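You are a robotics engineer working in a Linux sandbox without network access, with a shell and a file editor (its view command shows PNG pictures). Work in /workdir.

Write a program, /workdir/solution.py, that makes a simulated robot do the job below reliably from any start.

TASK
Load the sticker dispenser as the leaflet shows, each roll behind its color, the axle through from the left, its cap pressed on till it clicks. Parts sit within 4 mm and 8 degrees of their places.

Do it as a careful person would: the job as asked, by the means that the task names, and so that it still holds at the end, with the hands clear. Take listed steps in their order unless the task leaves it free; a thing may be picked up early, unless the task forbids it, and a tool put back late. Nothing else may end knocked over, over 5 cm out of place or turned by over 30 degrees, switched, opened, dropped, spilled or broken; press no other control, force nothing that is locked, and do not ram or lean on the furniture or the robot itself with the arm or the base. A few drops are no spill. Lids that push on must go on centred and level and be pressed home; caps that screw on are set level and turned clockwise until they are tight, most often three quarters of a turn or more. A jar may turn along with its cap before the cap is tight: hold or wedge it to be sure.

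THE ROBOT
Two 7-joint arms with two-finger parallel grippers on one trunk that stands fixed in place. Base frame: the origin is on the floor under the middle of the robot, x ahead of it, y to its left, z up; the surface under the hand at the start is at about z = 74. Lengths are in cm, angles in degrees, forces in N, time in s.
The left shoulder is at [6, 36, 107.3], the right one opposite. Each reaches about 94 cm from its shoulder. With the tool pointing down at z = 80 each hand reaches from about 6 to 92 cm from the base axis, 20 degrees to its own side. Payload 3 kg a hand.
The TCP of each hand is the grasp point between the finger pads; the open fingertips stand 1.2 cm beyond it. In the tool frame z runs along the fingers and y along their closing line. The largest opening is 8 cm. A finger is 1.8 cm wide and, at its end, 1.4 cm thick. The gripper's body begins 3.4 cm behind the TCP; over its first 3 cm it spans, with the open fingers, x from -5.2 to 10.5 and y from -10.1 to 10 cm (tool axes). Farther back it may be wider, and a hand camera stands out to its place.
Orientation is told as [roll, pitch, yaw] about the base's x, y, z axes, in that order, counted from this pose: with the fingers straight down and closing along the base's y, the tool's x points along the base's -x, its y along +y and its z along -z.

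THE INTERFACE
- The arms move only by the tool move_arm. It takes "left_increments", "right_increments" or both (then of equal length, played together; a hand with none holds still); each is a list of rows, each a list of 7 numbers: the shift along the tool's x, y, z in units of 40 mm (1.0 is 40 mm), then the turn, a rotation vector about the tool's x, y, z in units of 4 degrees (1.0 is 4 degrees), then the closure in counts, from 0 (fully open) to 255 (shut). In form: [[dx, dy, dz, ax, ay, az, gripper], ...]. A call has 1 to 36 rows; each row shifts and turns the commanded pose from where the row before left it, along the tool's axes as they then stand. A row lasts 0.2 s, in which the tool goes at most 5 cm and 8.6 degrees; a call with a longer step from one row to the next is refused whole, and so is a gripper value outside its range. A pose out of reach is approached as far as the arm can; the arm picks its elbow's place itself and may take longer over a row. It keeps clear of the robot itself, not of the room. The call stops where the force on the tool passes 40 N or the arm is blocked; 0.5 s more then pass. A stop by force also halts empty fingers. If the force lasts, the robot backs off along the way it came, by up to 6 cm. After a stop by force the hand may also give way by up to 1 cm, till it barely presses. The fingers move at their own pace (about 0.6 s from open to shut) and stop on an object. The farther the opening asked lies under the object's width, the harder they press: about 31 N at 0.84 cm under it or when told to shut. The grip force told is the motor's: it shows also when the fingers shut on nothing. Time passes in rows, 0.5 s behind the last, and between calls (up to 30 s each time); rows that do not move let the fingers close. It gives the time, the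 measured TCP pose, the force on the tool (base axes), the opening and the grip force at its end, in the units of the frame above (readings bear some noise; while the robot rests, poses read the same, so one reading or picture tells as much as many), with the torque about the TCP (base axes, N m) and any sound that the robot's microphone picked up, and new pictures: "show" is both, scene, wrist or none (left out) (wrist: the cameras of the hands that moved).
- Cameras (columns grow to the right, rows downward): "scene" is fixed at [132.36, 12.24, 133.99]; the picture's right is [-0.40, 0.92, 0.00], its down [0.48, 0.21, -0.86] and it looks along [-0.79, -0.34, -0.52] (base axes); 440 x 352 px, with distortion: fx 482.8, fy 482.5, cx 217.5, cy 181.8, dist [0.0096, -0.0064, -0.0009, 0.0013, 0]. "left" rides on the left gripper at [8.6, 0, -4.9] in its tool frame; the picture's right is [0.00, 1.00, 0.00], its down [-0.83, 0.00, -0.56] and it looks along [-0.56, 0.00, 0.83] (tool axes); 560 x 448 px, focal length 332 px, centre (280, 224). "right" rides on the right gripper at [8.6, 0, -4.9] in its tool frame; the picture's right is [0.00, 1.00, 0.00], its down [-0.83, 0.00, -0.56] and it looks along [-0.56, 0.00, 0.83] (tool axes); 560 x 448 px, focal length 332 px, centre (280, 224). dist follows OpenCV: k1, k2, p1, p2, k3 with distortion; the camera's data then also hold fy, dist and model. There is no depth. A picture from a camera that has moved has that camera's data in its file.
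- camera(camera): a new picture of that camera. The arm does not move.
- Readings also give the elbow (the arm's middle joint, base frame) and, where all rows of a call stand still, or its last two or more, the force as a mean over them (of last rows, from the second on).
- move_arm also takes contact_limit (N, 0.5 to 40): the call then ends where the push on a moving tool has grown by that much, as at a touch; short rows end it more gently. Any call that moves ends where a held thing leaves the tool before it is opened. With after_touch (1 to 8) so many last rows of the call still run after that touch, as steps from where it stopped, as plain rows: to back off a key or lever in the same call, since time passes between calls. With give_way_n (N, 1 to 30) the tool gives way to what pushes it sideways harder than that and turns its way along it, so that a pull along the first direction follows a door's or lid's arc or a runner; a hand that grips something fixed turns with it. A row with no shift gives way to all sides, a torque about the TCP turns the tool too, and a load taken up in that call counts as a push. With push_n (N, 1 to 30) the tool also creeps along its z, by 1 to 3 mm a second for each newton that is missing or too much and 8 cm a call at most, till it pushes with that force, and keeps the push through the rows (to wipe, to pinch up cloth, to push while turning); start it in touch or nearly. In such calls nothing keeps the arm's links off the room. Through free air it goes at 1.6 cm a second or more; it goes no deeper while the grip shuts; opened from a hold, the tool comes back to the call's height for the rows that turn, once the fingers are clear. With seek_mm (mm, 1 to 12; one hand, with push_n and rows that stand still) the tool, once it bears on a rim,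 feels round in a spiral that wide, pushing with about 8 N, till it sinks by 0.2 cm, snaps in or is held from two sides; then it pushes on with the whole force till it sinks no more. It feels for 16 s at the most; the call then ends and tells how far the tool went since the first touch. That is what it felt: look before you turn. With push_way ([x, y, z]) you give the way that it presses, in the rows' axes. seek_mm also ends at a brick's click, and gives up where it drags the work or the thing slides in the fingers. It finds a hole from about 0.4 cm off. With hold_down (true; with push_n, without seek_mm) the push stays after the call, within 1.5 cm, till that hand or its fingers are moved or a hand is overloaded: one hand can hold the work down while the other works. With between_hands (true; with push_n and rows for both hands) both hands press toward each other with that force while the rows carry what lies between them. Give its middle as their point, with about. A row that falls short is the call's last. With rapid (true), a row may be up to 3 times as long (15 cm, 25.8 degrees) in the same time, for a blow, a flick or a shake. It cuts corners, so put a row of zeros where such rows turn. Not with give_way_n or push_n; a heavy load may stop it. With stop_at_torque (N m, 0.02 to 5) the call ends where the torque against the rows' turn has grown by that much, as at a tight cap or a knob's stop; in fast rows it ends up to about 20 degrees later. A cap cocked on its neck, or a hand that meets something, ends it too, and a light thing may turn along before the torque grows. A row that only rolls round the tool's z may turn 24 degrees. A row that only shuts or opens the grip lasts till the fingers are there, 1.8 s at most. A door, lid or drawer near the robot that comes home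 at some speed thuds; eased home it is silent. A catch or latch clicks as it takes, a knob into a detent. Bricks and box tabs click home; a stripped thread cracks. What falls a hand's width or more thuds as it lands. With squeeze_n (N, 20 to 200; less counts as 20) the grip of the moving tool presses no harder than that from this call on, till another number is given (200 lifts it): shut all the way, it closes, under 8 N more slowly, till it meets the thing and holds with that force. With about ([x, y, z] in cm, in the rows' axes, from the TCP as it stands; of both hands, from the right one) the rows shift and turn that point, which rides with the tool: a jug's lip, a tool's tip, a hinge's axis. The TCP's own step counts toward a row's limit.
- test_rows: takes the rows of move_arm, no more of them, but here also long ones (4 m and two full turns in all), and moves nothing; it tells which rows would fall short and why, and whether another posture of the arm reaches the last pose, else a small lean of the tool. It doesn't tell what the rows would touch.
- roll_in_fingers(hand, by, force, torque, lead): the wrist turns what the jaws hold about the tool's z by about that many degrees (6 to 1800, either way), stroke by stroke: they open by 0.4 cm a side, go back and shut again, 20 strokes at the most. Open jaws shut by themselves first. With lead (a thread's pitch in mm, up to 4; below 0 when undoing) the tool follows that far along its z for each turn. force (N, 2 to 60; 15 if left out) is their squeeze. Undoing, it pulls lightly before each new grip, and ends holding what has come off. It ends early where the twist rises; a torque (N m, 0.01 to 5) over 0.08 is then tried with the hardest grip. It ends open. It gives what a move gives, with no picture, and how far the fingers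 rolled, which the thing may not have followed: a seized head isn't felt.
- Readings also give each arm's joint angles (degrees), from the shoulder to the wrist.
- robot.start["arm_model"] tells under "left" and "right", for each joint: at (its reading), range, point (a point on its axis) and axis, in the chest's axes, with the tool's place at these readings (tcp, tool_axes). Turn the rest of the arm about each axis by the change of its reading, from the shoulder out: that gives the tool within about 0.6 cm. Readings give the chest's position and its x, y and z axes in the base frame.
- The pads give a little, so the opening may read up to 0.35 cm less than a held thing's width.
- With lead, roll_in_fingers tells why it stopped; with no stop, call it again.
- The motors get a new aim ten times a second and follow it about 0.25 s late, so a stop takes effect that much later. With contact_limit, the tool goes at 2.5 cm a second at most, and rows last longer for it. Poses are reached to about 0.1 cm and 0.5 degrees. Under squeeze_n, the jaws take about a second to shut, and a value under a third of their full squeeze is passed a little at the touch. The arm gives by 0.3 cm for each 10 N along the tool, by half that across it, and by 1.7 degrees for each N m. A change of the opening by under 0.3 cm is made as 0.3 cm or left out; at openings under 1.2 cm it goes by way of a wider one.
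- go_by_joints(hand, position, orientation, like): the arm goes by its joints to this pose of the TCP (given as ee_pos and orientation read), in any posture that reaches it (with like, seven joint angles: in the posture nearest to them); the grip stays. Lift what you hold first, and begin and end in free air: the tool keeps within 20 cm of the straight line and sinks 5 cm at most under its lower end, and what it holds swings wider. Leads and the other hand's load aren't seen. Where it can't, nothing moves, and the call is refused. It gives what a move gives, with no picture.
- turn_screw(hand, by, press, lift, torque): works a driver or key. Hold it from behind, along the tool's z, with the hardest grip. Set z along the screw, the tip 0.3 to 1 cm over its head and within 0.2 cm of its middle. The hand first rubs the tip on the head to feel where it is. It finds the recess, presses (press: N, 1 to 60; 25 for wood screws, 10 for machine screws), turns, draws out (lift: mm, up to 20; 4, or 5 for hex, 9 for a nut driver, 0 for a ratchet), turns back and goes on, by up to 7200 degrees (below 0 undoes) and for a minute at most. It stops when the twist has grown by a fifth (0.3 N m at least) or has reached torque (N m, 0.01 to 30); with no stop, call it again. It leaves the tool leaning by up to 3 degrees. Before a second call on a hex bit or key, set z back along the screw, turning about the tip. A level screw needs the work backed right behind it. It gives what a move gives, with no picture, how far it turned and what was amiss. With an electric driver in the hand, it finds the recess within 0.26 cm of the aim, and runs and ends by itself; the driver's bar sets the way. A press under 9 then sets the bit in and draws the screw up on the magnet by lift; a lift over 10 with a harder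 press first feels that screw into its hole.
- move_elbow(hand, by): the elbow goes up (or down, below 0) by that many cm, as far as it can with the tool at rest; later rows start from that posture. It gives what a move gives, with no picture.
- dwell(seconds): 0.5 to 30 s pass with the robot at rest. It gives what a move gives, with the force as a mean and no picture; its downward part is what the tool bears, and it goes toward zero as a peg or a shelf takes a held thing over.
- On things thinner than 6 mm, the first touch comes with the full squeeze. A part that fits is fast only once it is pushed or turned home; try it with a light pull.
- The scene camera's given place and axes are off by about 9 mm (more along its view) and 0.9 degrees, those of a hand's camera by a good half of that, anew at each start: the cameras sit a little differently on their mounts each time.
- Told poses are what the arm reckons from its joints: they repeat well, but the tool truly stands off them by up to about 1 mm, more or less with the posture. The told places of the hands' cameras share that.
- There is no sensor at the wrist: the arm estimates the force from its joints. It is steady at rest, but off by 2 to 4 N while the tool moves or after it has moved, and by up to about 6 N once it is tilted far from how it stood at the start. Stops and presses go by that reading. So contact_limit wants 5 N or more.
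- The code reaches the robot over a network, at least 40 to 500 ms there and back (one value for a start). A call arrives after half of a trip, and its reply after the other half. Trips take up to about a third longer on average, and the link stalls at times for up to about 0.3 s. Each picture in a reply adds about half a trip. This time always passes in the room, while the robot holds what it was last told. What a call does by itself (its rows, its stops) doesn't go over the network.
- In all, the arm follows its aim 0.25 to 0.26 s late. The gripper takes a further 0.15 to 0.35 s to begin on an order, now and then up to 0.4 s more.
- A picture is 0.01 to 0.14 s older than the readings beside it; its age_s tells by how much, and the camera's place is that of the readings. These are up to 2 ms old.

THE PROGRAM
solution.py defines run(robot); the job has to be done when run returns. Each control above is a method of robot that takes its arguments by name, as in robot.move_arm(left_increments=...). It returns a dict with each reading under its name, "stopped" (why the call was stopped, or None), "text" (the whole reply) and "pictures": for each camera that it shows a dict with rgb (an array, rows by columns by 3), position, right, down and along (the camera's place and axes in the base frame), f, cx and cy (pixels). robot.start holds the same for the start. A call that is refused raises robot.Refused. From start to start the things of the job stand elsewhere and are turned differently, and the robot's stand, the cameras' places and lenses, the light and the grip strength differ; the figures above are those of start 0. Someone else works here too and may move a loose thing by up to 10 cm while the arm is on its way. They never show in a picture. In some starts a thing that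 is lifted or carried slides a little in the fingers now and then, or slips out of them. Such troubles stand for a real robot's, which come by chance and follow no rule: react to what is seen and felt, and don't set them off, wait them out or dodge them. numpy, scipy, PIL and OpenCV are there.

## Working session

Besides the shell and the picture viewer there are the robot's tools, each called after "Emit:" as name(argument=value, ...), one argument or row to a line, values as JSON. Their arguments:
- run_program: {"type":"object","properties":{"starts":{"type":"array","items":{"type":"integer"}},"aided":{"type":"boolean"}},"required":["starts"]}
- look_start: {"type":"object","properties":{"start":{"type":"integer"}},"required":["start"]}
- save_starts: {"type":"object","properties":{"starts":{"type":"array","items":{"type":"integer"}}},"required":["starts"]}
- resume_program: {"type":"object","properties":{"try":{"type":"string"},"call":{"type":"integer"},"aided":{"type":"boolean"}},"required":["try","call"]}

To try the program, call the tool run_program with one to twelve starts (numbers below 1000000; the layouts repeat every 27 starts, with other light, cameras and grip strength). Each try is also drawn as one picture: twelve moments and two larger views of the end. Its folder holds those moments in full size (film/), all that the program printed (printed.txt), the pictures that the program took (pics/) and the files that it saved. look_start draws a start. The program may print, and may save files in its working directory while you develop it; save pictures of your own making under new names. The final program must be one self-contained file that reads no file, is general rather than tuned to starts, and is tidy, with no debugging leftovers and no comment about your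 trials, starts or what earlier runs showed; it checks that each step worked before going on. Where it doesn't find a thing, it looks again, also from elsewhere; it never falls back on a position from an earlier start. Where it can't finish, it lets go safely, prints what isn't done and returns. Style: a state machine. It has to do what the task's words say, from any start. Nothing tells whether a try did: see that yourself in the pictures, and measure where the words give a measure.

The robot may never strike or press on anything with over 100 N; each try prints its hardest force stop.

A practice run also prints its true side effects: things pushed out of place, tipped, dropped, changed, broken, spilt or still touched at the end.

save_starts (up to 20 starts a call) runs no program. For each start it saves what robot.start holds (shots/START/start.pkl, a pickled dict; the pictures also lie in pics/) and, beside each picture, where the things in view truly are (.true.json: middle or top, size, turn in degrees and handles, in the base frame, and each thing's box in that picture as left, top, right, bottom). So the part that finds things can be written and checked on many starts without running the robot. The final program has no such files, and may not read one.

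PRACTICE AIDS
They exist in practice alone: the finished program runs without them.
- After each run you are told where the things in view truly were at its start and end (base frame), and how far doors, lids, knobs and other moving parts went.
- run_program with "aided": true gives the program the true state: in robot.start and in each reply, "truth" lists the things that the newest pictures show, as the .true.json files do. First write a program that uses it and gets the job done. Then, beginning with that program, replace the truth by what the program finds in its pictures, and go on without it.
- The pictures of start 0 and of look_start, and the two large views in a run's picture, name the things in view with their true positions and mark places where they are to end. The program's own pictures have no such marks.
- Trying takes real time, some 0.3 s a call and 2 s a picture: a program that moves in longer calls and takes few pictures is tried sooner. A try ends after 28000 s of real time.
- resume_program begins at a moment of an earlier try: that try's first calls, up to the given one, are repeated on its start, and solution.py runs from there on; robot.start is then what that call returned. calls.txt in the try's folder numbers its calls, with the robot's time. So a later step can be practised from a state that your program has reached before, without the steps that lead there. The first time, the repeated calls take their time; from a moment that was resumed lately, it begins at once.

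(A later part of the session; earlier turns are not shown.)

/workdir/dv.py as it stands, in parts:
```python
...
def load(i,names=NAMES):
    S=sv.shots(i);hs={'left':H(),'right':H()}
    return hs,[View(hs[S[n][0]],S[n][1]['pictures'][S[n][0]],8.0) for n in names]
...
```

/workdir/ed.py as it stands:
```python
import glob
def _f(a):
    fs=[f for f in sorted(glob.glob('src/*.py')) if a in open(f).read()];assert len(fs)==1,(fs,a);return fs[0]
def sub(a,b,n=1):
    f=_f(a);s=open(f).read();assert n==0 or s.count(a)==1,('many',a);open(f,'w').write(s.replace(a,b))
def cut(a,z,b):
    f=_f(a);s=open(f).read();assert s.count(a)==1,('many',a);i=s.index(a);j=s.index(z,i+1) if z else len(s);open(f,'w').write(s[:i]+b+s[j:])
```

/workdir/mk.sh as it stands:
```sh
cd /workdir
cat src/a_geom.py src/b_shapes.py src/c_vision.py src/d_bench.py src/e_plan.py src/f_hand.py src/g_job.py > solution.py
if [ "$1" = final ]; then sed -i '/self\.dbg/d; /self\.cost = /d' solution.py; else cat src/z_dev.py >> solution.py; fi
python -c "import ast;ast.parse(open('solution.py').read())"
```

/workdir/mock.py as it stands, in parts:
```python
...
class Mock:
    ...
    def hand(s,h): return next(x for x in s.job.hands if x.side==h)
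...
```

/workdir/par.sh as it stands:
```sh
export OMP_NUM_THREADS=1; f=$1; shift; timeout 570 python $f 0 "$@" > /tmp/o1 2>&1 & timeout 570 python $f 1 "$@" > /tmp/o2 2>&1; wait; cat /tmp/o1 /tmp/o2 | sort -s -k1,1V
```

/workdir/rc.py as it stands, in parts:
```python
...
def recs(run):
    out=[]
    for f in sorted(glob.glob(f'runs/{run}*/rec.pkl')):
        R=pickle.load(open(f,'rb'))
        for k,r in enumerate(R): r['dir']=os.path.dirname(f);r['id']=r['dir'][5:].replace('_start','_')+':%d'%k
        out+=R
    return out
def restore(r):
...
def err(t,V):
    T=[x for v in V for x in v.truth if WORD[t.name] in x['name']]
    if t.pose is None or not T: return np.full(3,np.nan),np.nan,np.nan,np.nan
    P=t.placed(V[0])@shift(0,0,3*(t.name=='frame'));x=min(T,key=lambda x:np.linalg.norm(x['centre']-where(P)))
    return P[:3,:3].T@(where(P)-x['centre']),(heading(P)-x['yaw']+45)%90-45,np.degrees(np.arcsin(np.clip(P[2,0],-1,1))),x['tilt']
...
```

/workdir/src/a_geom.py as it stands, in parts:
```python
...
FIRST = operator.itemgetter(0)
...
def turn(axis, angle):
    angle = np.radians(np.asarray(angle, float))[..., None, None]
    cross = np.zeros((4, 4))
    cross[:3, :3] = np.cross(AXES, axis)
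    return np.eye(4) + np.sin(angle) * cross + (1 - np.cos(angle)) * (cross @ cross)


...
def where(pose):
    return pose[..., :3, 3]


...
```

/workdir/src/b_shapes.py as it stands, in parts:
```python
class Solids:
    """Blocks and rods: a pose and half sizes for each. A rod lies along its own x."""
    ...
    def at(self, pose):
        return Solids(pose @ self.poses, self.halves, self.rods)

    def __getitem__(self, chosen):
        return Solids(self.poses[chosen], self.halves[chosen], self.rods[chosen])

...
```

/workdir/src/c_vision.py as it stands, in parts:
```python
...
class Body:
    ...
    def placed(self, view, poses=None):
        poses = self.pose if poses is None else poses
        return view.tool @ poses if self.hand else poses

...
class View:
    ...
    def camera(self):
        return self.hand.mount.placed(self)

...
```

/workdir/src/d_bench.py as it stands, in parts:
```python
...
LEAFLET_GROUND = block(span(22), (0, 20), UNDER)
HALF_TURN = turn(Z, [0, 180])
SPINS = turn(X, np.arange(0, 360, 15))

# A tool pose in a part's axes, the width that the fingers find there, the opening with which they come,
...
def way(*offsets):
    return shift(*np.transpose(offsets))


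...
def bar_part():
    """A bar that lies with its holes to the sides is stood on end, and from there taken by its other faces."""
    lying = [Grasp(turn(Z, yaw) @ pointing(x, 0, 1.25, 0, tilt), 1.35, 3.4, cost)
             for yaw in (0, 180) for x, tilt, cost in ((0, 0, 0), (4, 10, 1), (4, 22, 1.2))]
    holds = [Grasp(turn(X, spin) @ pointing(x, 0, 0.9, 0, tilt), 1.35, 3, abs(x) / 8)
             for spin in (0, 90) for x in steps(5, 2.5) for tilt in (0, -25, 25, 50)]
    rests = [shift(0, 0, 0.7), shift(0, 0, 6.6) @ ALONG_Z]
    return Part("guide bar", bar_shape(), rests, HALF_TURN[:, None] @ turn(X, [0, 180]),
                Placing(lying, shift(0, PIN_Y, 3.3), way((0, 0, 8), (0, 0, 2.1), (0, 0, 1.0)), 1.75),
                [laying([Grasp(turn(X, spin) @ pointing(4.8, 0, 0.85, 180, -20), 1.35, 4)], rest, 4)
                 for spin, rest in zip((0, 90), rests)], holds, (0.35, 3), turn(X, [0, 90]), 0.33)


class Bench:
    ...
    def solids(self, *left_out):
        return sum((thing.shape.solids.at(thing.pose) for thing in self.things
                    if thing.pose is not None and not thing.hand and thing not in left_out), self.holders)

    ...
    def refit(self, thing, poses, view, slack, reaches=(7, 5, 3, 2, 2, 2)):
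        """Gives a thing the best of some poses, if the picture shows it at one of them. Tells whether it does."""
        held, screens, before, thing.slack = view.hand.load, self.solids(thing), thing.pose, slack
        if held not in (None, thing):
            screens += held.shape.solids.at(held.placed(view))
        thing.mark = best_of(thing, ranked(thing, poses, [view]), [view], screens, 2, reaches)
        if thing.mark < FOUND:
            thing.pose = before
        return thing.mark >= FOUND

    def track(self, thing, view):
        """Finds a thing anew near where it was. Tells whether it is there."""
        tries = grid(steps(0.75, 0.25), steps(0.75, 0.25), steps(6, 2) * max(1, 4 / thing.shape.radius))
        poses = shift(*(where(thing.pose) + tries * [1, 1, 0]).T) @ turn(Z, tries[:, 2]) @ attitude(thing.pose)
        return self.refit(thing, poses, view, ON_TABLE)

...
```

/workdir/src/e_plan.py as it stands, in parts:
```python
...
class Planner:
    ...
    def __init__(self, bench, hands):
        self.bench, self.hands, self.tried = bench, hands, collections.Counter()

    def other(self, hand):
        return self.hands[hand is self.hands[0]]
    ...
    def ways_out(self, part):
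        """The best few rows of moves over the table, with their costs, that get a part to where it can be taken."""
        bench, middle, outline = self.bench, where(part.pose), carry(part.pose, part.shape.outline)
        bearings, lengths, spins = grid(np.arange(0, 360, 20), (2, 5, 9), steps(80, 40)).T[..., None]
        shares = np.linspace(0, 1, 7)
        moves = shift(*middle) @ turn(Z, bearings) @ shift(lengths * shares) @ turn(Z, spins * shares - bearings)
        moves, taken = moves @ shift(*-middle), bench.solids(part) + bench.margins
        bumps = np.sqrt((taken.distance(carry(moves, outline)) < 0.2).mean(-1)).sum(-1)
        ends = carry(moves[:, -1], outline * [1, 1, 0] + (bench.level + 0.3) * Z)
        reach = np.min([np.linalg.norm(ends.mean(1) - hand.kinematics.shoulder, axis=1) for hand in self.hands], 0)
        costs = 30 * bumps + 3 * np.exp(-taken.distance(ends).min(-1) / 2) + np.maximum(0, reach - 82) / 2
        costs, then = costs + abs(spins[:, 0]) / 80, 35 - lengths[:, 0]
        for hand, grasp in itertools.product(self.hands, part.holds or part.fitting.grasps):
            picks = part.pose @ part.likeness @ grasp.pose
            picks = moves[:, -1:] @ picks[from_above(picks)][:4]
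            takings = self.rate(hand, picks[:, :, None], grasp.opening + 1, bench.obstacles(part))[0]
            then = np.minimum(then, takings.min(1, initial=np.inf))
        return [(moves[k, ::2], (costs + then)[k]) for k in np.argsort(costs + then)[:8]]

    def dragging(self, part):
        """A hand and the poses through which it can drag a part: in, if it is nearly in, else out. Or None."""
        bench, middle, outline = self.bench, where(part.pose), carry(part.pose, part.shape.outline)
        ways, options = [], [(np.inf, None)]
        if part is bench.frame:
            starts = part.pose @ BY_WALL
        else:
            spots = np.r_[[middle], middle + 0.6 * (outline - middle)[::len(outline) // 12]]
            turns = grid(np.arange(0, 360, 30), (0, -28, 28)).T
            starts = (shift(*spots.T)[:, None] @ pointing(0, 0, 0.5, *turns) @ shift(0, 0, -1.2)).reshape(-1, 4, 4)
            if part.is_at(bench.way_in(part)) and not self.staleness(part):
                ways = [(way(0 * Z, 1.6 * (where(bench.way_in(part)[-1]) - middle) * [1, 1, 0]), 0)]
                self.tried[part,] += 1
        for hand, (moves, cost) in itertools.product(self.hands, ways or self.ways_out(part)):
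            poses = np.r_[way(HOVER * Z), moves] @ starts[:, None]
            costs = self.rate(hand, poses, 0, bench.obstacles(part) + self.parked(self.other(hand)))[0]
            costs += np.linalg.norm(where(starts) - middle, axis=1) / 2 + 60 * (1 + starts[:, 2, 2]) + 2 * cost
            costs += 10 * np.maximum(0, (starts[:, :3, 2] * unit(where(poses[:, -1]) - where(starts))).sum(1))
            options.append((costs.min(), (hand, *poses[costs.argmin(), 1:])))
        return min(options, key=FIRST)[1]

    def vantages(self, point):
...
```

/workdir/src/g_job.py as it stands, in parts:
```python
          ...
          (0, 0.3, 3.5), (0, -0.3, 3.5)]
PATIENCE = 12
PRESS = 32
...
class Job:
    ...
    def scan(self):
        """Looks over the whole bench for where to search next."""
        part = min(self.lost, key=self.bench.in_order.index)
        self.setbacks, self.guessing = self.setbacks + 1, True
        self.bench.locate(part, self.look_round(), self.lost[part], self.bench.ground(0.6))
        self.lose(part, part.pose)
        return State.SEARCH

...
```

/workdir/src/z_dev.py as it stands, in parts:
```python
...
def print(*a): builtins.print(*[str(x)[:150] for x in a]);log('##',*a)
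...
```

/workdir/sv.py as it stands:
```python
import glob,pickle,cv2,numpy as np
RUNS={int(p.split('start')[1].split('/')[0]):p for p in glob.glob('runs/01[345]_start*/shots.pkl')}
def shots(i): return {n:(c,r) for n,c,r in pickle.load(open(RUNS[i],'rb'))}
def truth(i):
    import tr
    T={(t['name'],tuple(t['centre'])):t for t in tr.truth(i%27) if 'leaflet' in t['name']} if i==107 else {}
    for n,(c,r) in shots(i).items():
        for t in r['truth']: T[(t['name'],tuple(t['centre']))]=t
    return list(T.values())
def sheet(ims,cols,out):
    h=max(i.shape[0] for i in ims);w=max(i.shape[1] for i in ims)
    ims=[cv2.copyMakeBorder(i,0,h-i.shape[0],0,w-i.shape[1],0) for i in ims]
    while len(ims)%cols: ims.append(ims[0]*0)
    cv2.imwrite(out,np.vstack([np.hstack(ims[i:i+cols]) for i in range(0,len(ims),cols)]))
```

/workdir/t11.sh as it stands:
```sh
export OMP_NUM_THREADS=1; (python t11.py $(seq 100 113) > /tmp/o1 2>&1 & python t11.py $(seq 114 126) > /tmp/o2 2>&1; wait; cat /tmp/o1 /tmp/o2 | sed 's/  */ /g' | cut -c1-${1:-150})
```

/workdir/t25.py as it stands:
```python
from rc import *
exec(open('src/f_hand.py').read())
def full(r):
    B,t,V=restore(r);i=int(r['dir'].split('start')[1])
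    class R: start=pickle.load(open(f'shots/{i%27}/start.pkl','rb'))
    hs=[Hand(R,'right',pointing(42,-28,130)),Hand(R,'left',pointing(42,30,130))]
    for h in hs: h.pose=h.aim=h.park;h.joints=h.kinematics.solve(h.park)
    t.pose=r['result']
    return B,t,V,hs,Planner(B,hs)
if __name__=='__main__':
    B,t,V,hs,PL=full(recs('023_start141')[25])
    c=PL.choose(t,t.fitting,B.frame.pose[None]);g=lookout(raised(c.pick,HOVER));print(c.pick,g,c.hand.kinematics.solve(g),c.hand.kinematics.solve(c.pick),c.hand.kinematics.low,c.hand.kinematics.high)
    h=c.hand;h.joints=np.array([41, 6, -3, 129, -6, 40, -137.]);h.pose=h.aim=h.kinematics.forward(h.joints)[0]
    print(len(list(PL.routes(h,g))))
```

```bash
cd /workdir; cat > q.py <<'E'
from ed import *
sub('''    def __getitem__(self, chosen):''','''    def grown(self, by):
        return Solids(self.poses, self.halves + by, self.rods)

    def __getitem__(self, chosen):''')
sub('''held.shape.solids.at(held.placed(view))''','''held.shape.solids.at(held.placed(view)).grown(GROW)''')
sub('''HALF_TURN = turn(Z, [0, 180])
''','''HALF_TURN = turn(Z, [0, 180])
GROW = 0.2
''')
E
python q.py; cat > t65.py <<'E'
import dv
from rc import *
R=[r for run in ('033','034','036','037','038','040','043') for r in recs(run) if r['name']=='frame' and r['state']=='carry'][int(sys.argv[1])::2]
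out=[]
for r in R:
    B,t,V=restore(r);p0=t.pose;e0=err(t,V);row=[]
    for g in (0,.1,.2,.3):
        dv.GROW=g;t.pose=p0;B.track(t,V[0]);e=err(t,V);row.append((t.mark,*e[0][:2],e[1]))
    out.append((V[0].hand.load.name.split()[-1],r['id'],(0,*e0[0][:2],e0[1]),*row))
pickle.dump(out,open('/tmp/t65_%s.pkl'%sys.argv[1],'wb'))
E
sh par.sh t65.py; cat > t66.py <<'E'
import pickle,numpy as np
O=sum((pickle.load(open('/tmp/t65_%d.pkl'%k,'rb')) for k in (0,1)),[])
for n in sorted({o[0] for o in O}):
    A=np.array([o[2:] for o in O if o[0]==n]);A=A[np.isfinite(A).all((1,2))];print(n,len(A))
    for k in range(A.shape[1]):
        a=A[:,k];print('   mark',np.percentile(a[:,0],[0,10,50]).round(2),'mean',a[:,1:].mean(0).round(2),'rms',np.sqrt((a[:,1:]**2).mean(0)).round(3),'max',abs(a[:,1:]).max(0).round(2))
E
python t66.py
```

```text
axle 82
   mark [0. 0. 0.] mean [ 0.01 -0.01  0.06] rms [0.144 0.107 0.257] max [0.73 0.27 0.8 ]
   mark [0.32 0.38 0.43] mean [0.06 0.02 0.2 ] rms [0.11  0.113 0.328] max [0.21 0.29 0.8 ]
   mark [0.33 0.38 0.43] mean [0.06 0.02 0.21] rms [0.11  0.113 0.328] max [0.21 0.29 0.8 ]
   mark [0.32 0.38 0.43] mean [0.06 0.02 0.21] rms [0.11  0.113 0.329] max [0.21 0.28 0.8 ]
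   mark [0.33 0.37 0.43] mean [0.06 0.02 0.21] rms [0.11  0.113 0.329] max [0.21 0.28 0.8 ]
bar 69
   mark [0. 0. 0.] mean [-0.05  0.02 -0.12] rms [0.092 0.094 0.327] max [0.21 0.39 0.8 ]
   mark [0.19 0.27 0.32] mean [-0.02  0.   -0.04] rms [0.122 0.143 0.325] max [0.3  0.66 0.77]
   mark [0.11 0.26 0.31] mean [-0.02  0.   -0.03] rms [0.121 0.12  0.31 ] max [0.3  0.54 0.74]
   mark [0.12 0.24 0.29] mean [-0.02 -0.   -0.03] rms [0.12  0.124 0.322] max [0.3  0.54 0.88]
   mark [0.11 0.22 0.27] mean [-0.02 -0.   -0.03] rms [0.12  0.125 0.321] max [0.3  0.54 0.9 ]
cap 68
   mark [0. 0. 0.] mean [0.04 0.05 0.14] rms [0.103 0.127 0.332] max [0.23 0.37 0.8 ]
   mark [0.3  0.35 0.41] mean [-0.06  0.03 -0.14] rms [0.09  0.087 0.33 ] max [0.19 0.24 0.99]
   mark [0.3  0.35 0.41] mean [-0.06  0.03 -0.14] rms [0.09  0.087 0.33 ] max [0.19 0.24 0.99]
   mark [0.3  0.35 0.41] mean [-0.06  0.03 -0.14] rms [0.09  0.087 0.33 ] max [0.19 0.24 0.99]
   mark [0.3  0.35 0.41] mean [-0.06  0.03 -0.14] rms [0.089 0.087 0.33 ] max [0.19 0.24 0.99]
plate 143
   mark [0. 0. 0.] mean [ 0.03 -0.01 -0.03] rms [0.08  0.07  0.237] max [0.2  0.25 0.76]
   mark [0.37 0.45 0.53] mean [ 0.03 -0.01 -0.01] rms [0.077 0.061 0.23 ] max [0.21 0.26 0.91]
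   mark [0.37 0.45 0.53] mean [ 0.03 -0.01 -0.01] rms [0.077 0.061 0.227] max [0.21 0.26 0.82]
   mark [0.37 0.44 0.53] mean [ 0.03 -0.01 -0.01] rms [0.078 0.062 0.226] max [0.21 0.26 0.77]
   mark [0.36 0.44 0.52] mean [ 0.03 -0.01 -0.01] rms [0.078 0.062 0.228] max [0.21 0.26 0.74]
roll 213
   mark [0. 0. 0.] mean [0.04 0.   0.11] rms [0.121 0.105 0.276] max [0.31 0.29 0.83]
   mark [0.26 0.32 0.38] mean [0.03 0.   0.16] rms [0.133 0.119 0.304] max [0.34 0.3  0.85]
   mark [0.27 0.31 0.38] mean [0.03 0.   0.15] rms [0.135 0.119 0.299] max [0.34 0.3  0.82]
   mark [0.26 0.31 0.38] mean [0.04 0.   0.13] rms [0.138 0.119 0.292] max [0.34 0.3  0.8 ]
   mark [0.26 0.31 0.38] mean [0.04 0.   0.13] rms [0.139 0.119 0.29 ] max [0.34 0.3  0.74]
```

```bash
cd /workdir; sh t11.sh > /tmp/t11_before; cat > q.py <<'E'
from ed import *
sub('''    def grown(self, by):
        return Solids(self.poses, self.halves + by, self.rods)

''','')
sub('.grown(GROW)','')
sub('GROW = 0.2\n','')
sub('''way((0, 0, 8), (0, 0, 2.1), (0, 0, 1.0))''','''way((0, -4.5, 8), (0, 0, 2.1), (0, 0, 1.0))''')
sub('''    """A bar that lies with its holes to the sides is stood on end, and from there taken by its other faces."""
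''','''    """The bar comes in from the front, where it does not hide the pins from the camera.

    If it lies with its holes to the sides, it is stood on end, and from there taken by its other faces.
    """
''')
sub('''        self.bench, self.hands, self.tried = bench, hands, collections.Counter()
''','''        self.bench, self.hands, self.tried = bench, hands, collections.Counter()
        self.drag_goals = []
''')
sub('''        costs, then = costs + abs(spins[:, 0]) / 80, 35 - lengths[:, 0]
''','''        for goal in self.drag_goals:
            costs += 8 * np.exp(-np.linalg.norm(where(moves[:, -1] @ part.pose) - goal, axis=1) / 5)
        costs, then = costs + abs(spins[:, 0]) / (80 if part is bench.frame else 20), 35 - lengths[:, 0]
''')
sub('''        ways, options = [], [(np.inf, None)]
''','''        ways, options = [], [(np.inf, middle, None)]
''')
sub('''            options.append((costs.min(), (hand, *poses[costs.argmin(), 1:])))
        return min(options, key=FIRST)[1]
''','''            options.append((costs.min(), where(moves[-1] @ part.pose), (hand, *poses[costs.argmin(), 1:])))
        _, goal, best = min(options, key=FIRST)
        self.drag_goals.append(goal)
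        return best
''')
sub('PATIENCE = 12','PATIENCE = 20')
sub('''        self.setbacks, self.guessing = self.setbacks + 1, True''','''        self.setbacks, self.guessing = self.setbacks + 2, True''')
E
python q.py; cat t50.py
```

```text
from t25 import *
half=int(sys.argv[1])
for a in sys.argv[2:][half::2]:
    run,k=a.split(':');B,t,V,hs,PL=full(recs(run.replace('_','_start'))[int(k)])
    for it in range(3):
        t0=time.process_time();d=PL.dragging(t)
        if not d: print(a,'none');break
        h,s,*on=d;M=on[-1]@inverse(s);p0=t.pose;t.pose=M@t.pose
        ok=PL.as_it_lies(t) is not None if t is not B.frame else np.isfinite(PL.ease(t,t.pose[None]))[0]
        print(a,t.name,h.side,'from',where(p0)[:2],'by',(where(t.pose)-where(p0))[:2],'%.0f'%heading(M),'contact',where(inverse(p0)@s),'takeable',ok,'%.0fs'%(time.process_time()-t0))
        if ok: break
```

```bash
cd /workdir; sh t11.sh > /tmp/t11_after; paste <(awk '{print $1,$3,$NF}' /tmp/t11_before) <(awk '{print $3,$NF}' /tmp/t11_after) | paste - - -
```

```text
100 6.9 l0:0.2	6.9 l0:0.2	101 6.2 l0:0.1	6.2 l0:0.1	102 4.8 r0:0.2	4.8 r0:0.2
103 11.3 l0:0.1	11.3 l0:0.1	104 6.8 l0:0.2	6.8 l0:0.2	105 6.2 r0:0.2	6.2 r0:0.2
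106 4.9 l3:0.3	4.9 l3:0.3	107 5.4 r3:0.2	5.4 r3:0.2	108 8.6 r1:1.6	8.6 r1:1.6
109 4.5 l0:0.2	4.9 l0:0.5	110 3.9 r3:0.2	4.0 r3:0.3	111 7.5 r0:0.2	7.5 r0:0.2
112 8.9 r1:1.5	8.9 r1:1.5	113 9.4 l3:0.2	9.4 l3:0.2	114 6.3 l0:0.2	6.3 l0:0.2
115 3.9 r0:0.2	4.0 r3:0.2	116 2.8 l3:0.1	2.9 r0:0.1	117 10.0 r5:1.6	10.0 r5:1.6
118 4.7 r0:0.2	4.7 r0:0.2	119 13.8 r0:0.1	13.8 r0:0.1	120 8.5 l1:1.3	8.5 l1:1.3
121 3.0 l3:0.2	3.1 r3:0.2	122 3.9 l0:0.2	3.9 l0:0.2	123 3.3 l0:0.2	3.5 r0:0.5
124 3.5 l3:0.3	3.5 r0:0.3	125 8.7 l0:0.2	8.7 l0:0.2	126 10.4 l3:0.2	10.4 l3:0.2
```

```bash
cd /workdir; sh par.sh t50.py 043_513:55 043_513:57 037_427:58 037_435:56 037_437:56 038_427:59 | cut -c1-150; sh mk.sh
```

```text
037_427:58 guide bar left from [30.34 -5.96] by [-0.35  1.97] 0 contact [3.67 2.12 0.42] takeable True 4s
037_435:56 guide bar left from [ 46.2  -28.34] by [-1.   -1.73] 0 contact [0.44 1.28 0.42] takeable True 3s
037_437:56 guide bar left from [46.65 -0.51] by [0.62 0.06] 0 contact [-0.14  0.56 -2.11] takeable False 1s
037_437:56 guide bar left from [47.27 -0.45] by [-0.37 -0.04] 0 contact [-0.73  0.56 -1.27] takeable False 1s
037_437:56 guide bar left from [46.9  -0.49] by [9. 0.] 0 contact [-0.73  0.56 -1.27] takeable True 4s
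038_427:59 guide bar right from [29.77 -8.34] by [0.87 4.92] -0 contact [-1.01  1.98  0.91] takeable True 4s
043_513:55 guide bar left from [53.01 -6.11] by [3.83 3.21] 0 contact [-0.06  0.56  1.56] takeable True 4s
043_513:57 guide bar left from [53.36 -5.79] by [4.7  1.71] 0 contact [-0.01  1.56 -0.56] takeable True 4s
```

Emit:
run_program(
  starts=[513,523,524,525,526,527,528,529,530,531,532,533],
  aided=true,
)

```text
start 513: the program ran to its end; ended at 495 s after 295 calls; force stops 0; side effects: none; picture: runs/044_start513/film.png
truly, at the start (base frame, cm): dispenser frame middle [57.0, -26.4, 77.0], turned 179.0 degrees; green sticker roll middle [32.0, -19.5, 77.7], turned -41.0 degrees; yellow sticker roll middle [44.0, -20.7, 77.7], turned -41.0 degrees; red sticker roll middle [38.0, -20.1, 77.7], turned -40.0 degrees; spacer plate middle [77.9, -16.1, 78.3], turned 174.0 degrees; spacer plate middle [73.4, -15.6, 78.3], turned 174.0 degrees; dispenser axle middle [60.7, -13.7, 76.3], turned -96.0 degrees; guide bar middle [88.0, -30.3, 74.7], turned 149.0 degrees; axle cap middle [55.7, -3.2, 75.0], turned 83.0 degrees; leaflet middle [47.8, -45.4, 87.3], turned 178.0 degrees
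truly, at the end (base frame, cm): dispenser frame middle [46.1, -5.1, 77.0], turned 90.0 degrees; green sticker roll middle [44.6, -9.1, 78.4], turned 0.0 degrees; yellow sticker roll middle [44.7, -5.2, 78.4], turned 0.0 degrees; red sticker roll middle [44.7, -1.0, 78.3], turned 180.0 degrees; spacer plate middle [44.7, -3.1, 78.9], turned 90.0 degrees; spacer plate middle [44.7, -7.1, 78.9], turned 90.0 degrees; dispenser axle middle [44.7, -5.3, 78.3], turned 180.0 degrees; guide bar middle [49.4, -5.1, 77.3], turned 90.0 degrees; axle cap middle [44.7, 2.0, 78.3], turned 0.0 degrees
The dispenser is loaded.

start 523: the program ran to its end; ended at 609 s after 342 calls; force stops 0; side effects: none; picture: runs/044_start523/film.png
truly, at the start (base frame, cm): dispenser frame middle [65.1, -11.0, 77.0], turned 101.0 degrees; green sticker roll middle [33.6, -11.2, 77.7], turned -30.0 degrees; yellow sticker roll middle [45.6, -10.2, 77.7], turned -30.0 degrees; red sticker roll middle [39.6, -10.7, 77.7], turned -29.0 degrees; spacer plate middle [78.0, 0.8, 78.3], turned -175.0 degrees; spacer plate middle [73.5, 0.4, 78.3], turned -175.0 degrees; dispenser axle middle [60.7, -0.2, 76.3], turned -85.0 degrees; guide bar middle [46.2, 9.4, 74.7], turned -40.0 degrees; axle cap middle [39.0, 1.3, 75.0], turned 88.0 degrees; leaflet middle [62.8, -33.1, 87.3], turned -173.0 degrees
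truly, at the end (base frame, cm): dispenser frame middle [59.6, -12.9, 77.0], turned -16.0 degrees; green sticker roll middle [56.1, -10.4, 78.3], turned 74.0 degrees; yellow sticker roll middle [59.9, -11.5, 78.4], turned 74.0 degrees; red sticker roll middle [63.8, -12.7, 78.3], turned 74.0 degrees; spacer plate middle [61.9, -12.2, 78.9], turned -16.0 degrees; spacer plate middle [58.1, -11.1, 78.9], turned -16.0 degrees; dispenser axle middle [59.9, -11.5, 78.3], turned 74.0 degrees; guide bar middle [58.7, -16.1, 77.3], turned 164.0 degrees; axle cap middle [66.9, -13.5, 78.3], turned -106.0 degrees
Setback in CARRY: stopped (left hand): the held thing left the tool; the commanded pose is now the measured one
Setback in VERIFY: the red roll is not to be seen in its place
The dispenser is loaded.

start 524: the program ran to its end; ended at 757 s after 444 calls; force stops 0; side effects: none; picture: runs/044_start524/film.png
truly, at the start (base frame, cm): dispenser frame middle [70.8, -18.8, 77.0], turned 4.0 degrees; green sticker roll middle [41.7, -13.0, 77.7], turned -34.0 degrees; yellow sticker roll middle [53.7, -12.7, 77.7], turned -34.0 degrees; red sticker roll middle [47.7, -12.9, 77.7], turned -33.0 degrees; spacer plate middle [86.7, -4.0, 78.3], turned -179.0 degrees; spacer plate middle [82.2, -4.1, 78.3], turned -179.0 degrees; dispenser axle middle [69.4, -3.8, 76.3], turned -89.0 degrees; guide bar middle [43.6, -1.7, 74.7], turned -176.0 degrees; axle cap middle [63.9, 4.9, 75.0], turned 70.0 degrees; leaflet middle [65.5, -38.8, 87.3], turned 179.0 degrees
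truly, at the end (base frame, cm): dispenser frame middle [67.4, -16.1, 77.0], turned -46.0 degrees; green sticker roll middle [65.6, -12.2, 78.3], turned -136.0 degrees; yellow sticker roll middle [68.3, -15.0, 78.4], turned 44.0 degrees; red sticker roll middle [71.3, -18.0, 78.3], turned 44.0 degrees; spacer plate middle [69.8, -16.5, 78.9], turned -46.0 degrees; spacer plate middle [67.1, -13.6, 78.9], turned 135.0 degrees; dispenser axle middle [68.3, -15.0, 78.3], turned -136.0 degrees; guide bar middle [65.0, -18.4, 77.3], turned 134.0 degrees; axle cap middle [73.4, -20.2, 78.3], turned 44.0 degrees
Setback in APPROACH: the frame is not where it should be
Setback in CARRY: stopped (right hand): the held thing left the tool; the commanded pose is now the measured one
Setback in GRASP: stopped in row 4 (right hand): the held thing left the tool; the commanded pose is now the measured one
Setback in GRASP: stopped in row 6 (right hand): the held thing left the tool; the commanded pose is now the measured one
Setback in GRASP: stopped in row 6 (right hand): the held thing left the tool; the commanded pose is now the measured one
The dispenser is loaded.

start 525: the program ran to its end; ended at 525 s after 290 calls; force stops 0; side effects: none; picture: runs/044_start525/film.png
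truly, at the start (base frame, cm): dispenser frame middle [78.5, -20.3, 77.0], turned -13.0 degrees; green sticker roll middle [37.6, -16.7, 77.7], turned -32.0 degrees; yellow sticker roll middle [49.6, -16.1, 77.7], turned -32.0 degrees; red sticker roll middle [43.6, -16.4, 77.7], turned -31.0 degrees; spacer plate middle [82.3, -6.3, 78.3], turned -177.0 degrees; spacer plate middle [77.9, -6.6, 78.3], turned -177.0 degrees; dispenser axle middle [65.0, -6.7, 76.3], turned -87.0 degrees; guide bar middle [56.7, 3.2, 74.7], turned 72.0 degrees; axle cap middle [58.9, -17.5, 75.0], turned -151.0 degrees; leaflet middle [64.8, -41.0, 87.3], turned -176.0 degrees
truly, at the end (base frame, cm): dispenser frame middle [45.5, -1.5, 77.0], turned -90.0 degrees; green sticker roll middle [46.9, 2.6, 78.3], turned 0.0 degrees; yellow sticker roll middle [46.9, -1.4, 78.4], turned 0.0 degrees; red sticker roll middle [46.9, -5.3, 78.3], turned -180.0 degrees; spacer plate middle [47.0, -3.4, 78.9], turned -90.0 degrees; spacer plate middle [46.9, 0.5, 78.9], turned -89.0 degrees; dispenser axle middle [46.9, -1.3, 78.3], turned 0.0 degrees; guide bar middle [42.1, -1.5, 77.3], turned 90.0 degrees; axle cap middle [47.0, -8.6, 78.3], turned -180.0 degrees
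The dispenser is loaded.

start 526: the program ran to its end; ended at 505 s after 294 calls; force stops 0; side effects: none; picture: runs/044_start526/film.png
truly, at the start (base frame, cm): dispenser frame middle [59.0, -15.1, 77.0], turned -2.0 degrees; green sticker roll middle [28.9, -13.5, 77.7], turned -33.0 degrees; yellow sticker roll middle [40.9, -13.1, 77.7], turned -33.0 degrees; red sticker roll middle [34.9, -13.3, 77.7], turned -32.0 degrees; spacer plate middle [73.8, -3.9, 78.3], turned -178.0 degrees; spacer plate middle [69.4, -4.0, 78.3], turned -178.0 degrees; dispenser axle middle [56.5, -3.9, 76.3], turned -88.0 degrees; guide bar middle [69.6, 6.2, 74.7], turned -160.0 degrees; axle cap middle [49.2, 6.2, 75.0], turned -59.0 degrees; leaflet middle [62.3, -38.5, 87.3], turned -178.0 degrees; cherry lip balm middle [99.1, 10.8, 80.6], turned -178.0 degrees; cherry lip balm middle [99.3, 4.8, 80.6], turned -178.0 degrees; apricot lip balm middle [99.5, -1.2, 80.6], turned -178.0 degrees
truly, at the end (base frame, cm): dispenser frame middle [58.8, -18.6, 77.0], turned -15.0 degrees; green sticker roll middle [55.3, -16.2, 78.3], turned -105.0 degrees; yellow sticker roll middle [59.0, -17.2, 78.4], turned 75.0 degrees; red sticker roll middle [62.8, -18.2, 78.4], turned 75.0 degrees; spacer plate middle [61.0, -17.8, 78.9], turned -15.0 degrees; spacer plate middle [57.2, -16.7, 78.9], turned -15.0 degrees; dispenser axle middle [59.0, -17.2, 78.3], turned 75.0 degrees; guide bar middle [57.9, -21.9, 77.3], turned 165.0 degrees; axle cap middle [66.0, -19.1, 78.3], turned 75.0 degrees
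The dispenser is loaded.

start 527: the program ran to its end; ended at 470 s after 286 calls; force stops 0; side effects: none; picture: runs/044_start527/film.png
truly, at the start (base frame, cm): dispenser frame middle [61.1, -22.1, 77.0], turned 15.0 degrees; green sticker roll middle [31.2, -15.6, 77.7], turned -36.0 degrees; yellow sticker roll middle [43.2, -15.9, 77.7], turned -36.0 degrees; red sticker roll middle [37.2, -15.8, 77.7], turned -35.0 degrees; spacer plate middle [76.6, -8.6, 78.3], turned 179.0 degrees; spacer plate middle [72.1, -8.5, 78.3], turned 179.0 degrees; dispenser axle middle [59.4, -7.6, 76.3], turned -91.0 degrees; guide bar middle [35.0, -6.1, 74.7], turned -32.0 degrees; axle cap middle [44.0, -2.4, 75.0], turned 106.0 degrees; leaflet middle [55.8, -41.7, 87.3], turned 177.0 degrees
truly, at the end (base frame, cm): dispenser frame middle [56.2, -20.9, 77.0], turned -25.0 degrees; green sticker roll middle [53.0, -17.9, 78.4], turned -115.0 degrees; yellow sticker roll middle [56.8, -19.7, 78.3], turned 65.0 degrees; red sticker roll middle [60.4, -21.4, 78.4], turned 65.0 degrees; spacer plate middle [58.6, -20.5, 78.9], turned 155.0 degrees; spacer plate middle [55.0, -18.8, 78.9], turned 155.0 degrees; dispenser axle middle [56.6, -19.6, 78.3], turned 65.0 degrees; guide bar middle [54.7, -24.1, 77.3], turned -25.0 degrees; axle cap middle [63.2, -22.7, 78.3], turned -115.0 degrees
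The dispenser is loaded.

start 528: the program ran to its end; ended at 536 s after 316 calls; force stops 0; side effects: none; picture: runs/044_start528/film.png
truly, at the start (base frame, cm): dispenser frame middle [58.9, -23.1, 77.0], turned -109.0 degrees; green sticker roll middle [28.8, -16.5, 77.7], turned -38.0 degrees; yellow sticker roll middle [40.8, -17.2, 77.7], turned -38.0 degrees; red sticker roll middle [34.8, -16.9, 77.7], turned -37.0 degrees; spacer plate middle [74.4, -11.0, 78.3], turned 177.0 degrees; spacer plate middle [69.9, -10.7, 78.3], turned 177.0 degrees; dispenser axle middle [57.2, -9.5, 76.3], turned -93.0 degrees; guide bar middle [46.3, -5.7, 74.7], turned -88.0 degrees; axle cap middle [52.5, -3.2, 75.0], turned 57.0 degrees; leaflet middle [52.4, -44.2, 87.3], turned 178.0 degrees
truly, at the end (base frame, cm): dispenser frame middle [53.9, -23.0, 77.0], turned -20.0 degrees; green sticker roll middle [50.5, -20.3, 78.3], turned 70.0 degrees; yellow sticker roll middle [54.5, -21.7, 78.4], turned 70.0 degrees; red sticker roll middle [58.3, -23.1, 78.4], turned -110.0 degrees; spacer plate middle [56.2, -22.4, 78.9], turned -20.0 degrees; spacer plate middle [52.4, -21.0, 78.9], turned -19.0 degrees; dispenser axle middle [54.2, -21.6, 78.3], turned 70.0 degrees; guide bar middle [52.7, -26.2, 77.3], turned 160.0 degrees; axle cap middle [61.1, -24.1, 78.3], turned -110.0 degrees
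Setback in GRASP: the right hand met something on its way
The dispenser is loaded.

start 529: the program ran to its end; ended at 539 s after 291 calls; force stops 0; side effects: none; picture: runs/044_start529/film.png
truly, at the start (base frame, cm): dispenser frame middle [63.6, -17.9, 77.0], turned -65.0 degrees; green sticker roll middle [32.6, -16.2, 77.7], turned -31.0 degrees; yellow sticker roll middle [44.6, -15.5, 77.7], turned -31.0 degrees; red sticker roll middle [38.6, -15.9, 77.7], turned -30.0 degrees; spacer plate middle [77.3, -5.4, 78.3], turned -176.0 degrees; spacer plate middle [72.8, -5.7, 78.3], turned -176.0 degrees; dispenser axle middle [60.0, -5.9, 76.3], turned -86.0 degrees; guide bar middle [61.5, 4.7, 74.7], turned -85.0 degrees; axle cap middle [51.2, 2.7, 75.0], turned 109.0 degrees; leaflet middle [61.2, -41.0, 87.3], turned -179.0 degrees
truly, at the end (base frame, cm): dispenser frame middle [58.1, -20.1, 77.0], turned -15.0 degrees; green sticker roll middle [54.6, -17.6, 78.3], turned 75.0 degrees; yellow sticker roll middle [58.6, -18.7, 78.3], turned 75.0 degrees; red sticker roll middle [62.2, -19.7, 78.4], turned -105.0 degrees; spacer plate middle [60.4, -19.3, 78.9], turned -15.0 degrees; spacer plate middle [56.5, -18.1, 78.9], turned 165.0 degrees; dispenser axle middle [58.3, -18.7, 78.3], turned 75.0 degrees; guide bar middle [57.2, -23.3, 77.3], turned 165.0 degrees; axle cap middle [65.3, -20.6, 78.3], turned -105.0 degrees
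The dispenser is loaded.

start 530: the program ran to its end; ended at 483 s after 298 calls; force stops 0; side effects: none; picture: runs/044_start530/film.png
truly, at the start (base frame, cm): dispenser frame middle [78.8, -5.8, 77.0], turned 43.0 degrees; green sticker roll middle [52.5, -20.6, 77.7], turned 3.0 degrees; yellow sticker roll middle [61.9, -13.2, 77.7], turned 3.0 degrees; red sticker roll middle [57.2, -16.9, 77.7], turned 4.0 degrees; spacer plate middle [83.1, 13.6, 78.3], turned -142.0 degrees; spacer plate middle [79.6, 10.8, 78.3], turned -142.0 degrees; dispenser axle middle [69.2, 3.4, 76.3], turned -52.0 degrees; guide bar middle [54.7, 6.2, 74.7], turned -164.0 degrees; axle cap middle [55.2, -2.7, 75.0], turned 22.0 degrees; leaflet middle [86.2, -24.7, 87.3], turned -138.0 degrees; cherry lip balm middle [94.9, 40.3, 80.6], turned -142.0 degrees
truly, at the end (base frame, cm): dispenser frame middle [46.6, -7.0, 77.0], turned -65.0 degrees; green sticker roll middle [46.1, -2.8, 78.3], turned -155.0 degrees; yellow sticker roll middle [47.9, -6.4, 78.4], turned 25.0 degrees; red sticker roll middle [49.5, -10.0, 78.4], turned 25.0 degrees; spacer plate middle [48.7, -8.2, 78.9], turned -65.0 degrees; spacer plate middle [47.0, -4.6, 78.9], turned 115.0 degrees; dispenser axle middle [47.8, -6.2, 78.3], turned 25.0 degrees; guide bar middle [43.5, -8.4, 77.3], turned 115.0 degrees; axle cap middle [50.9, -12.8, 78.3], turned 25.0 degrees
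The dispenser is loaded.

start 531: the program ran to its end; ended at 551 s after 305 calls; force stops 1, the hardest at 74 N; side effects: none; picture: runs/044_start531/film.png
truly, at the start (base frame, cm): dispenser frame middle [69.1, -12.5, 77.0], turned -143.0 degrees; green sticker roll middle [40.8, -10.5, 77.7], turned -30.0 degrees; yellow sticker roll middle [52.7, -9.4, 77.7], turned -30.0 degrees; red sticker roll middle [46.8, -10.0, 77.7], turned -29.0 degrees; spacer plate middle [85.1, 1.5, 78.3], turned -175.0 degrees; spacer plate middle [80.7, 1.1, 78.3], turned -175.0 degrees; dispenser axle middle [67.9, 0.6, 76.3], turned -85.0 degrees; guide bar middle [67.9, 12.2, 74.7], turned -102.0 degrees; axle cap middle [50.9, 2.4, 75.0], turned 99.0 degrees; leaflet middle [68.2, -33.6, 87.3], turned -176.0 degrees
truly, at the end (base frame, cm): dispenser frame middle [41.9, 4.7, 77.0], turned 95.0 degrees; green sticker roll middle [40.8, 0.6, 78.3], turned -175.0 degrees; yellow sticker roll middle [40.5, 4.5, 78.4], turned -175.0 degrees; red sticker roll middle [40.2, 8.6, 78.3], turned -175.0 degrees; spacer plate middle [40.4, 6.6, 78.9], turned 95.0 degrees; spacer plate middle [40.6, 2.6, 78.9], turned 95.0 degrees; dispenser axle middle [40.5, 4.4, 78.3], turned -175.0 degrees; guide bar middle [45.2, 5.0, 77.3], turned -85.0 degrees; axle cap middle [39.9, 11.7, 78.3], turned 5.0 degrees
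Setback in INSERT: stopped in row 11 (right hand): the held thing left the tool; the commanded pose is now the measured one
The dispenser is loaded.

start 532: the program ran to its end; ended at 615 s after 310 calls; force stops 0; side effects: none; picture: runs/044_start532/film.png
truly, at the start (base frame, cm): dispenser frame middle [67.0, -19.6, 77.0], turned -7.0 degrees; green sticker roll middle [27.7, -15.2, 77.7], turned -37.0 degrees; yellow sticker roll middle [39.6, -15.6, 77.7], turned -37.0 degrees; red sticker roll middle [33.6, -15.4, 77.7], turned -36.0 degrees; spacer plate middle [73.1, -8.7, 78.3], turned 178.0 degrees; spacer plate middle [68.6, -8.6, 78.3], turned 178.0 degrees; dispenser axle middle [55.9, -7.5, 76.3], turned -92.0 degrees; guide bar middle [57.2, 5.5, 74.7], turned 16.0 degrees; axle cap middle [50.6, -21.4, 75.0], turned 166.0 degrees; leaflet middle [60.1, -37.6, 87.3], turned 175.0 degrees
truly, at the end (base frame, cm): dispenser frame middle [43.0, -2.1, 77.0], turned -90.0 degrees; green sticker roll middle [44.4, 2.0, 78.3], turned 180.0 degrees; yellow sticker roll middle [44.4, -2.0, 78.4], turned 0.0 degrees; red sticker roll middle [44.4, -6.0, 78.3], turned 0.0 degrees; spacer plate middle [44.4, -4.1, 78.9], turned 90.0 degrees; spacer plate middle [44.4, -0.1, 78.9], turned -90.0 degrees; dispenser axle middle [44.4, -1.9, 78.3], turned 180.0 degrees; guide bar middle [39.7, -2.0, 77.3], turned -90.0 degrees; axle cap middle [44.4, -9.2, 78.3], turned 180.0 degrees
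Setback in GRASP: the cap is not in the fingers
The dispenser is loaded.

start 533: the program ran to its end; ended at 711 s after 374 calls; force stops 0; side effects: none; picture: runs/044_start533/film.png
truly, at the start (base frame, cm): dispenser frame middle [55.5, -28.2, 77.0], turned 31.0 degrees; green sticker roll middle [29.2, -24.0, 77.7], turned -35.0 degrees; yellow sticker roll middle [41.2, -24.1, 77.7], turned -35.0 degrees; red sticker roll middle [35.2, -24.0, 77.7], turned -34.0 degrees; spacer plate middle [74.5, -16.2, 78.3], turned 180.0 degrees; spacer plate middle [70.0, -16.2, 78.3], turned 180.0 degrees; dispenser axle middle [57.2, -15.5, 76.3], turned -90.0 degrees; guide bar middle [62.7, -4.4, 74.7], turned 37.0 degrees; axle cap middle [53.4, -8.9, 75.0], turned -57.0 degrees; leaflet middle [56.9, -50.1, 87.3], turned 177.0 degrees
truly, at the end (base frame, cm): dispenser frame middle [43.2, -10.8, 77.0], turned -90.0 degrees; green sticker roll middle [44.6, -6.7, 78.4], turned 0.0 degrees; yellow sticker roll middle [44.6, -10.8, 78.4], turned 0.0 degrees; red sticker roll middle [44.6, -14.7, 78.4], turned 0.0 degrees; spacer plate middle [44.5, -12.8, 78.9], turned 90.0 degrees; spacer plate middle [44.6, -8.8, 78.9], turned 90.0 degrees; dispenser axle middle [44.6, -10.6, 78.3], turned 0.0 degrees; guide bar middle [39.8, -10.8, 77.3], turned 90.0 degrees; axle cap middle [44.6, -17.9, 78.3], turned 0.0 degrees
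Setback in GRASP: stopped in row 5 (left hand): the held thing left the tool; the commanded pose is now the measured one
Setback in GRASP: stopped in row 5 (right hand): the held thing left the tool; the commanded pose is now the measured one
The dispenser is loaded.
```

```bash
cd /workdir && ls && ls runs | tail -30 && grep -n -B8 -A8 "limit" runs/044_start531/log.txt | cut -c1-260 | head -120
```

```text
ba.py
cal1.pkl
dv.py
ed.py
f2.py
f3.py
fitdim.py
fn.sh
frame0.pkl
frame1.pkl
hand.py
kin.py
lay.py
lg.sh
mc.sh
mk.sh
mn.py
mock.py
old
pads.pkl
par.sh
pics
q.py
q2.py
rc.py
rect.py
rp.py
runs
shots
solution.py
src
start0
sv.py
svall.sh
t1.py
t10.py
t11.py
t11.sh
t12.py
t13.py
t14.py
t15.py
t16.py
t17.py
t18.py
t19.py
t2.py
t20.py
t21.py
t22.py
t23.py
t24.py
t25.py
t26.py
t27.py
t28.py
t29.py
t3.py
t30.py
t31.py
t32.py
t33.py
t34.py
t35.py
t36.py
t37.py
t38.py
t39.py
t4.py
t40.py
t41.py
t42.py
t43.py
t44.py
t45.py
t46.py
t47.py
t48.py
t49.py
t5.py
t50.py
t51.py
t52.py
t53.py
t54.py
t55.py
t56.py
t57.py
t58.py
t59.py
t6.py
t60.py
t61.py
t62.py
t63.py
t64.py
t65.py
t66.py
t7.py
t8.py
t9.py
tr.py
v
vs.py
042_start506
042_start507
042_start508
042_start509
042_start510
042_start511
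043_start504
043_start512
043_start513
043_start514
043_start515
043_start516
043_start517
043_start518
043_start519
043_start520
043_start521
043_start522
044_start513
044_start523
044_start524
044_start525
044_start526
044_start527
044_start528
044_start529
044_start530
044_start531
044_start532
044_start533
251-TRACK 36 appr cap  0.40 moved [-0.    0.02 -0.06] [-16.1   0.    0. ] err [-0.    0.03  0.03] yaw -4.7 tilt 90.0/0 
252-GRASP
253-  215 go r 402.7 [50.91, 2.31, 84.78] F [0.7, -2.3, -0.4] g 8.0 [35, 28, 1, 115, 31, 45, -121]  
254-  217 mo r 405.4 [50.88, 2.35, 84.77] F [0.3, -2.0, -0.5] g 4.0   
255-  218 mo r 409.8 [51.07, 2.34, 76.01] F [1.9, -2.5, 5.4] g 4.0   
256-  219 mo r 410.8 [51.06, 2.33, 76.0] F [3.4, -2.4, 11.9] g 3.98   
257-  220 mo r 411.8 [51.07, 2.3, 76.03] F [5.7, -3.9, 17.8] g 3.98   
258-  221 mo r 412.8 [51.05, 2.34, 76.02] F [8.8, -4.5, 23.3] g 3.95   
259:  222 mo r 414.1 [50.69, 2.23, 75.51] F [-2.6, -3.7, 2.2] g 2.38  row 1 (right hand): the force on the tool passed its limit at 74 N (the readings are from  
260-  223 mo r 415.5 [50.78, 2.3, 75.51] F [-0.4, -1.9, 1.7] g 2.15   
261-  224 mo r 417.7 [50.9, 2.43, 84.64] F [2.2, -2.4, -0.5] g 2.15   
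262-  225 mo r 419.0 [50.92, 2.34, 87.67] F [0.5, -2.3, -0.7] g 2.15   
263-CARRY
264-  226 go r 422.4 [69.01, -11.83, 82.32] F [-1.1, -0.8, 2.2] g 2.15 [31, 56, 0, 72, -37, 81, -44]  
265-INSERT
266-  228 mo r 424.7 [69.0, -11.82, 82.33] F [-1.0, -1.0, 2.1] g 2.15   
267-  229 mo r 428.1 [68.98, -11.83, 75.9] F [-0.2, -0.4, 3.0] g 2.15   
```

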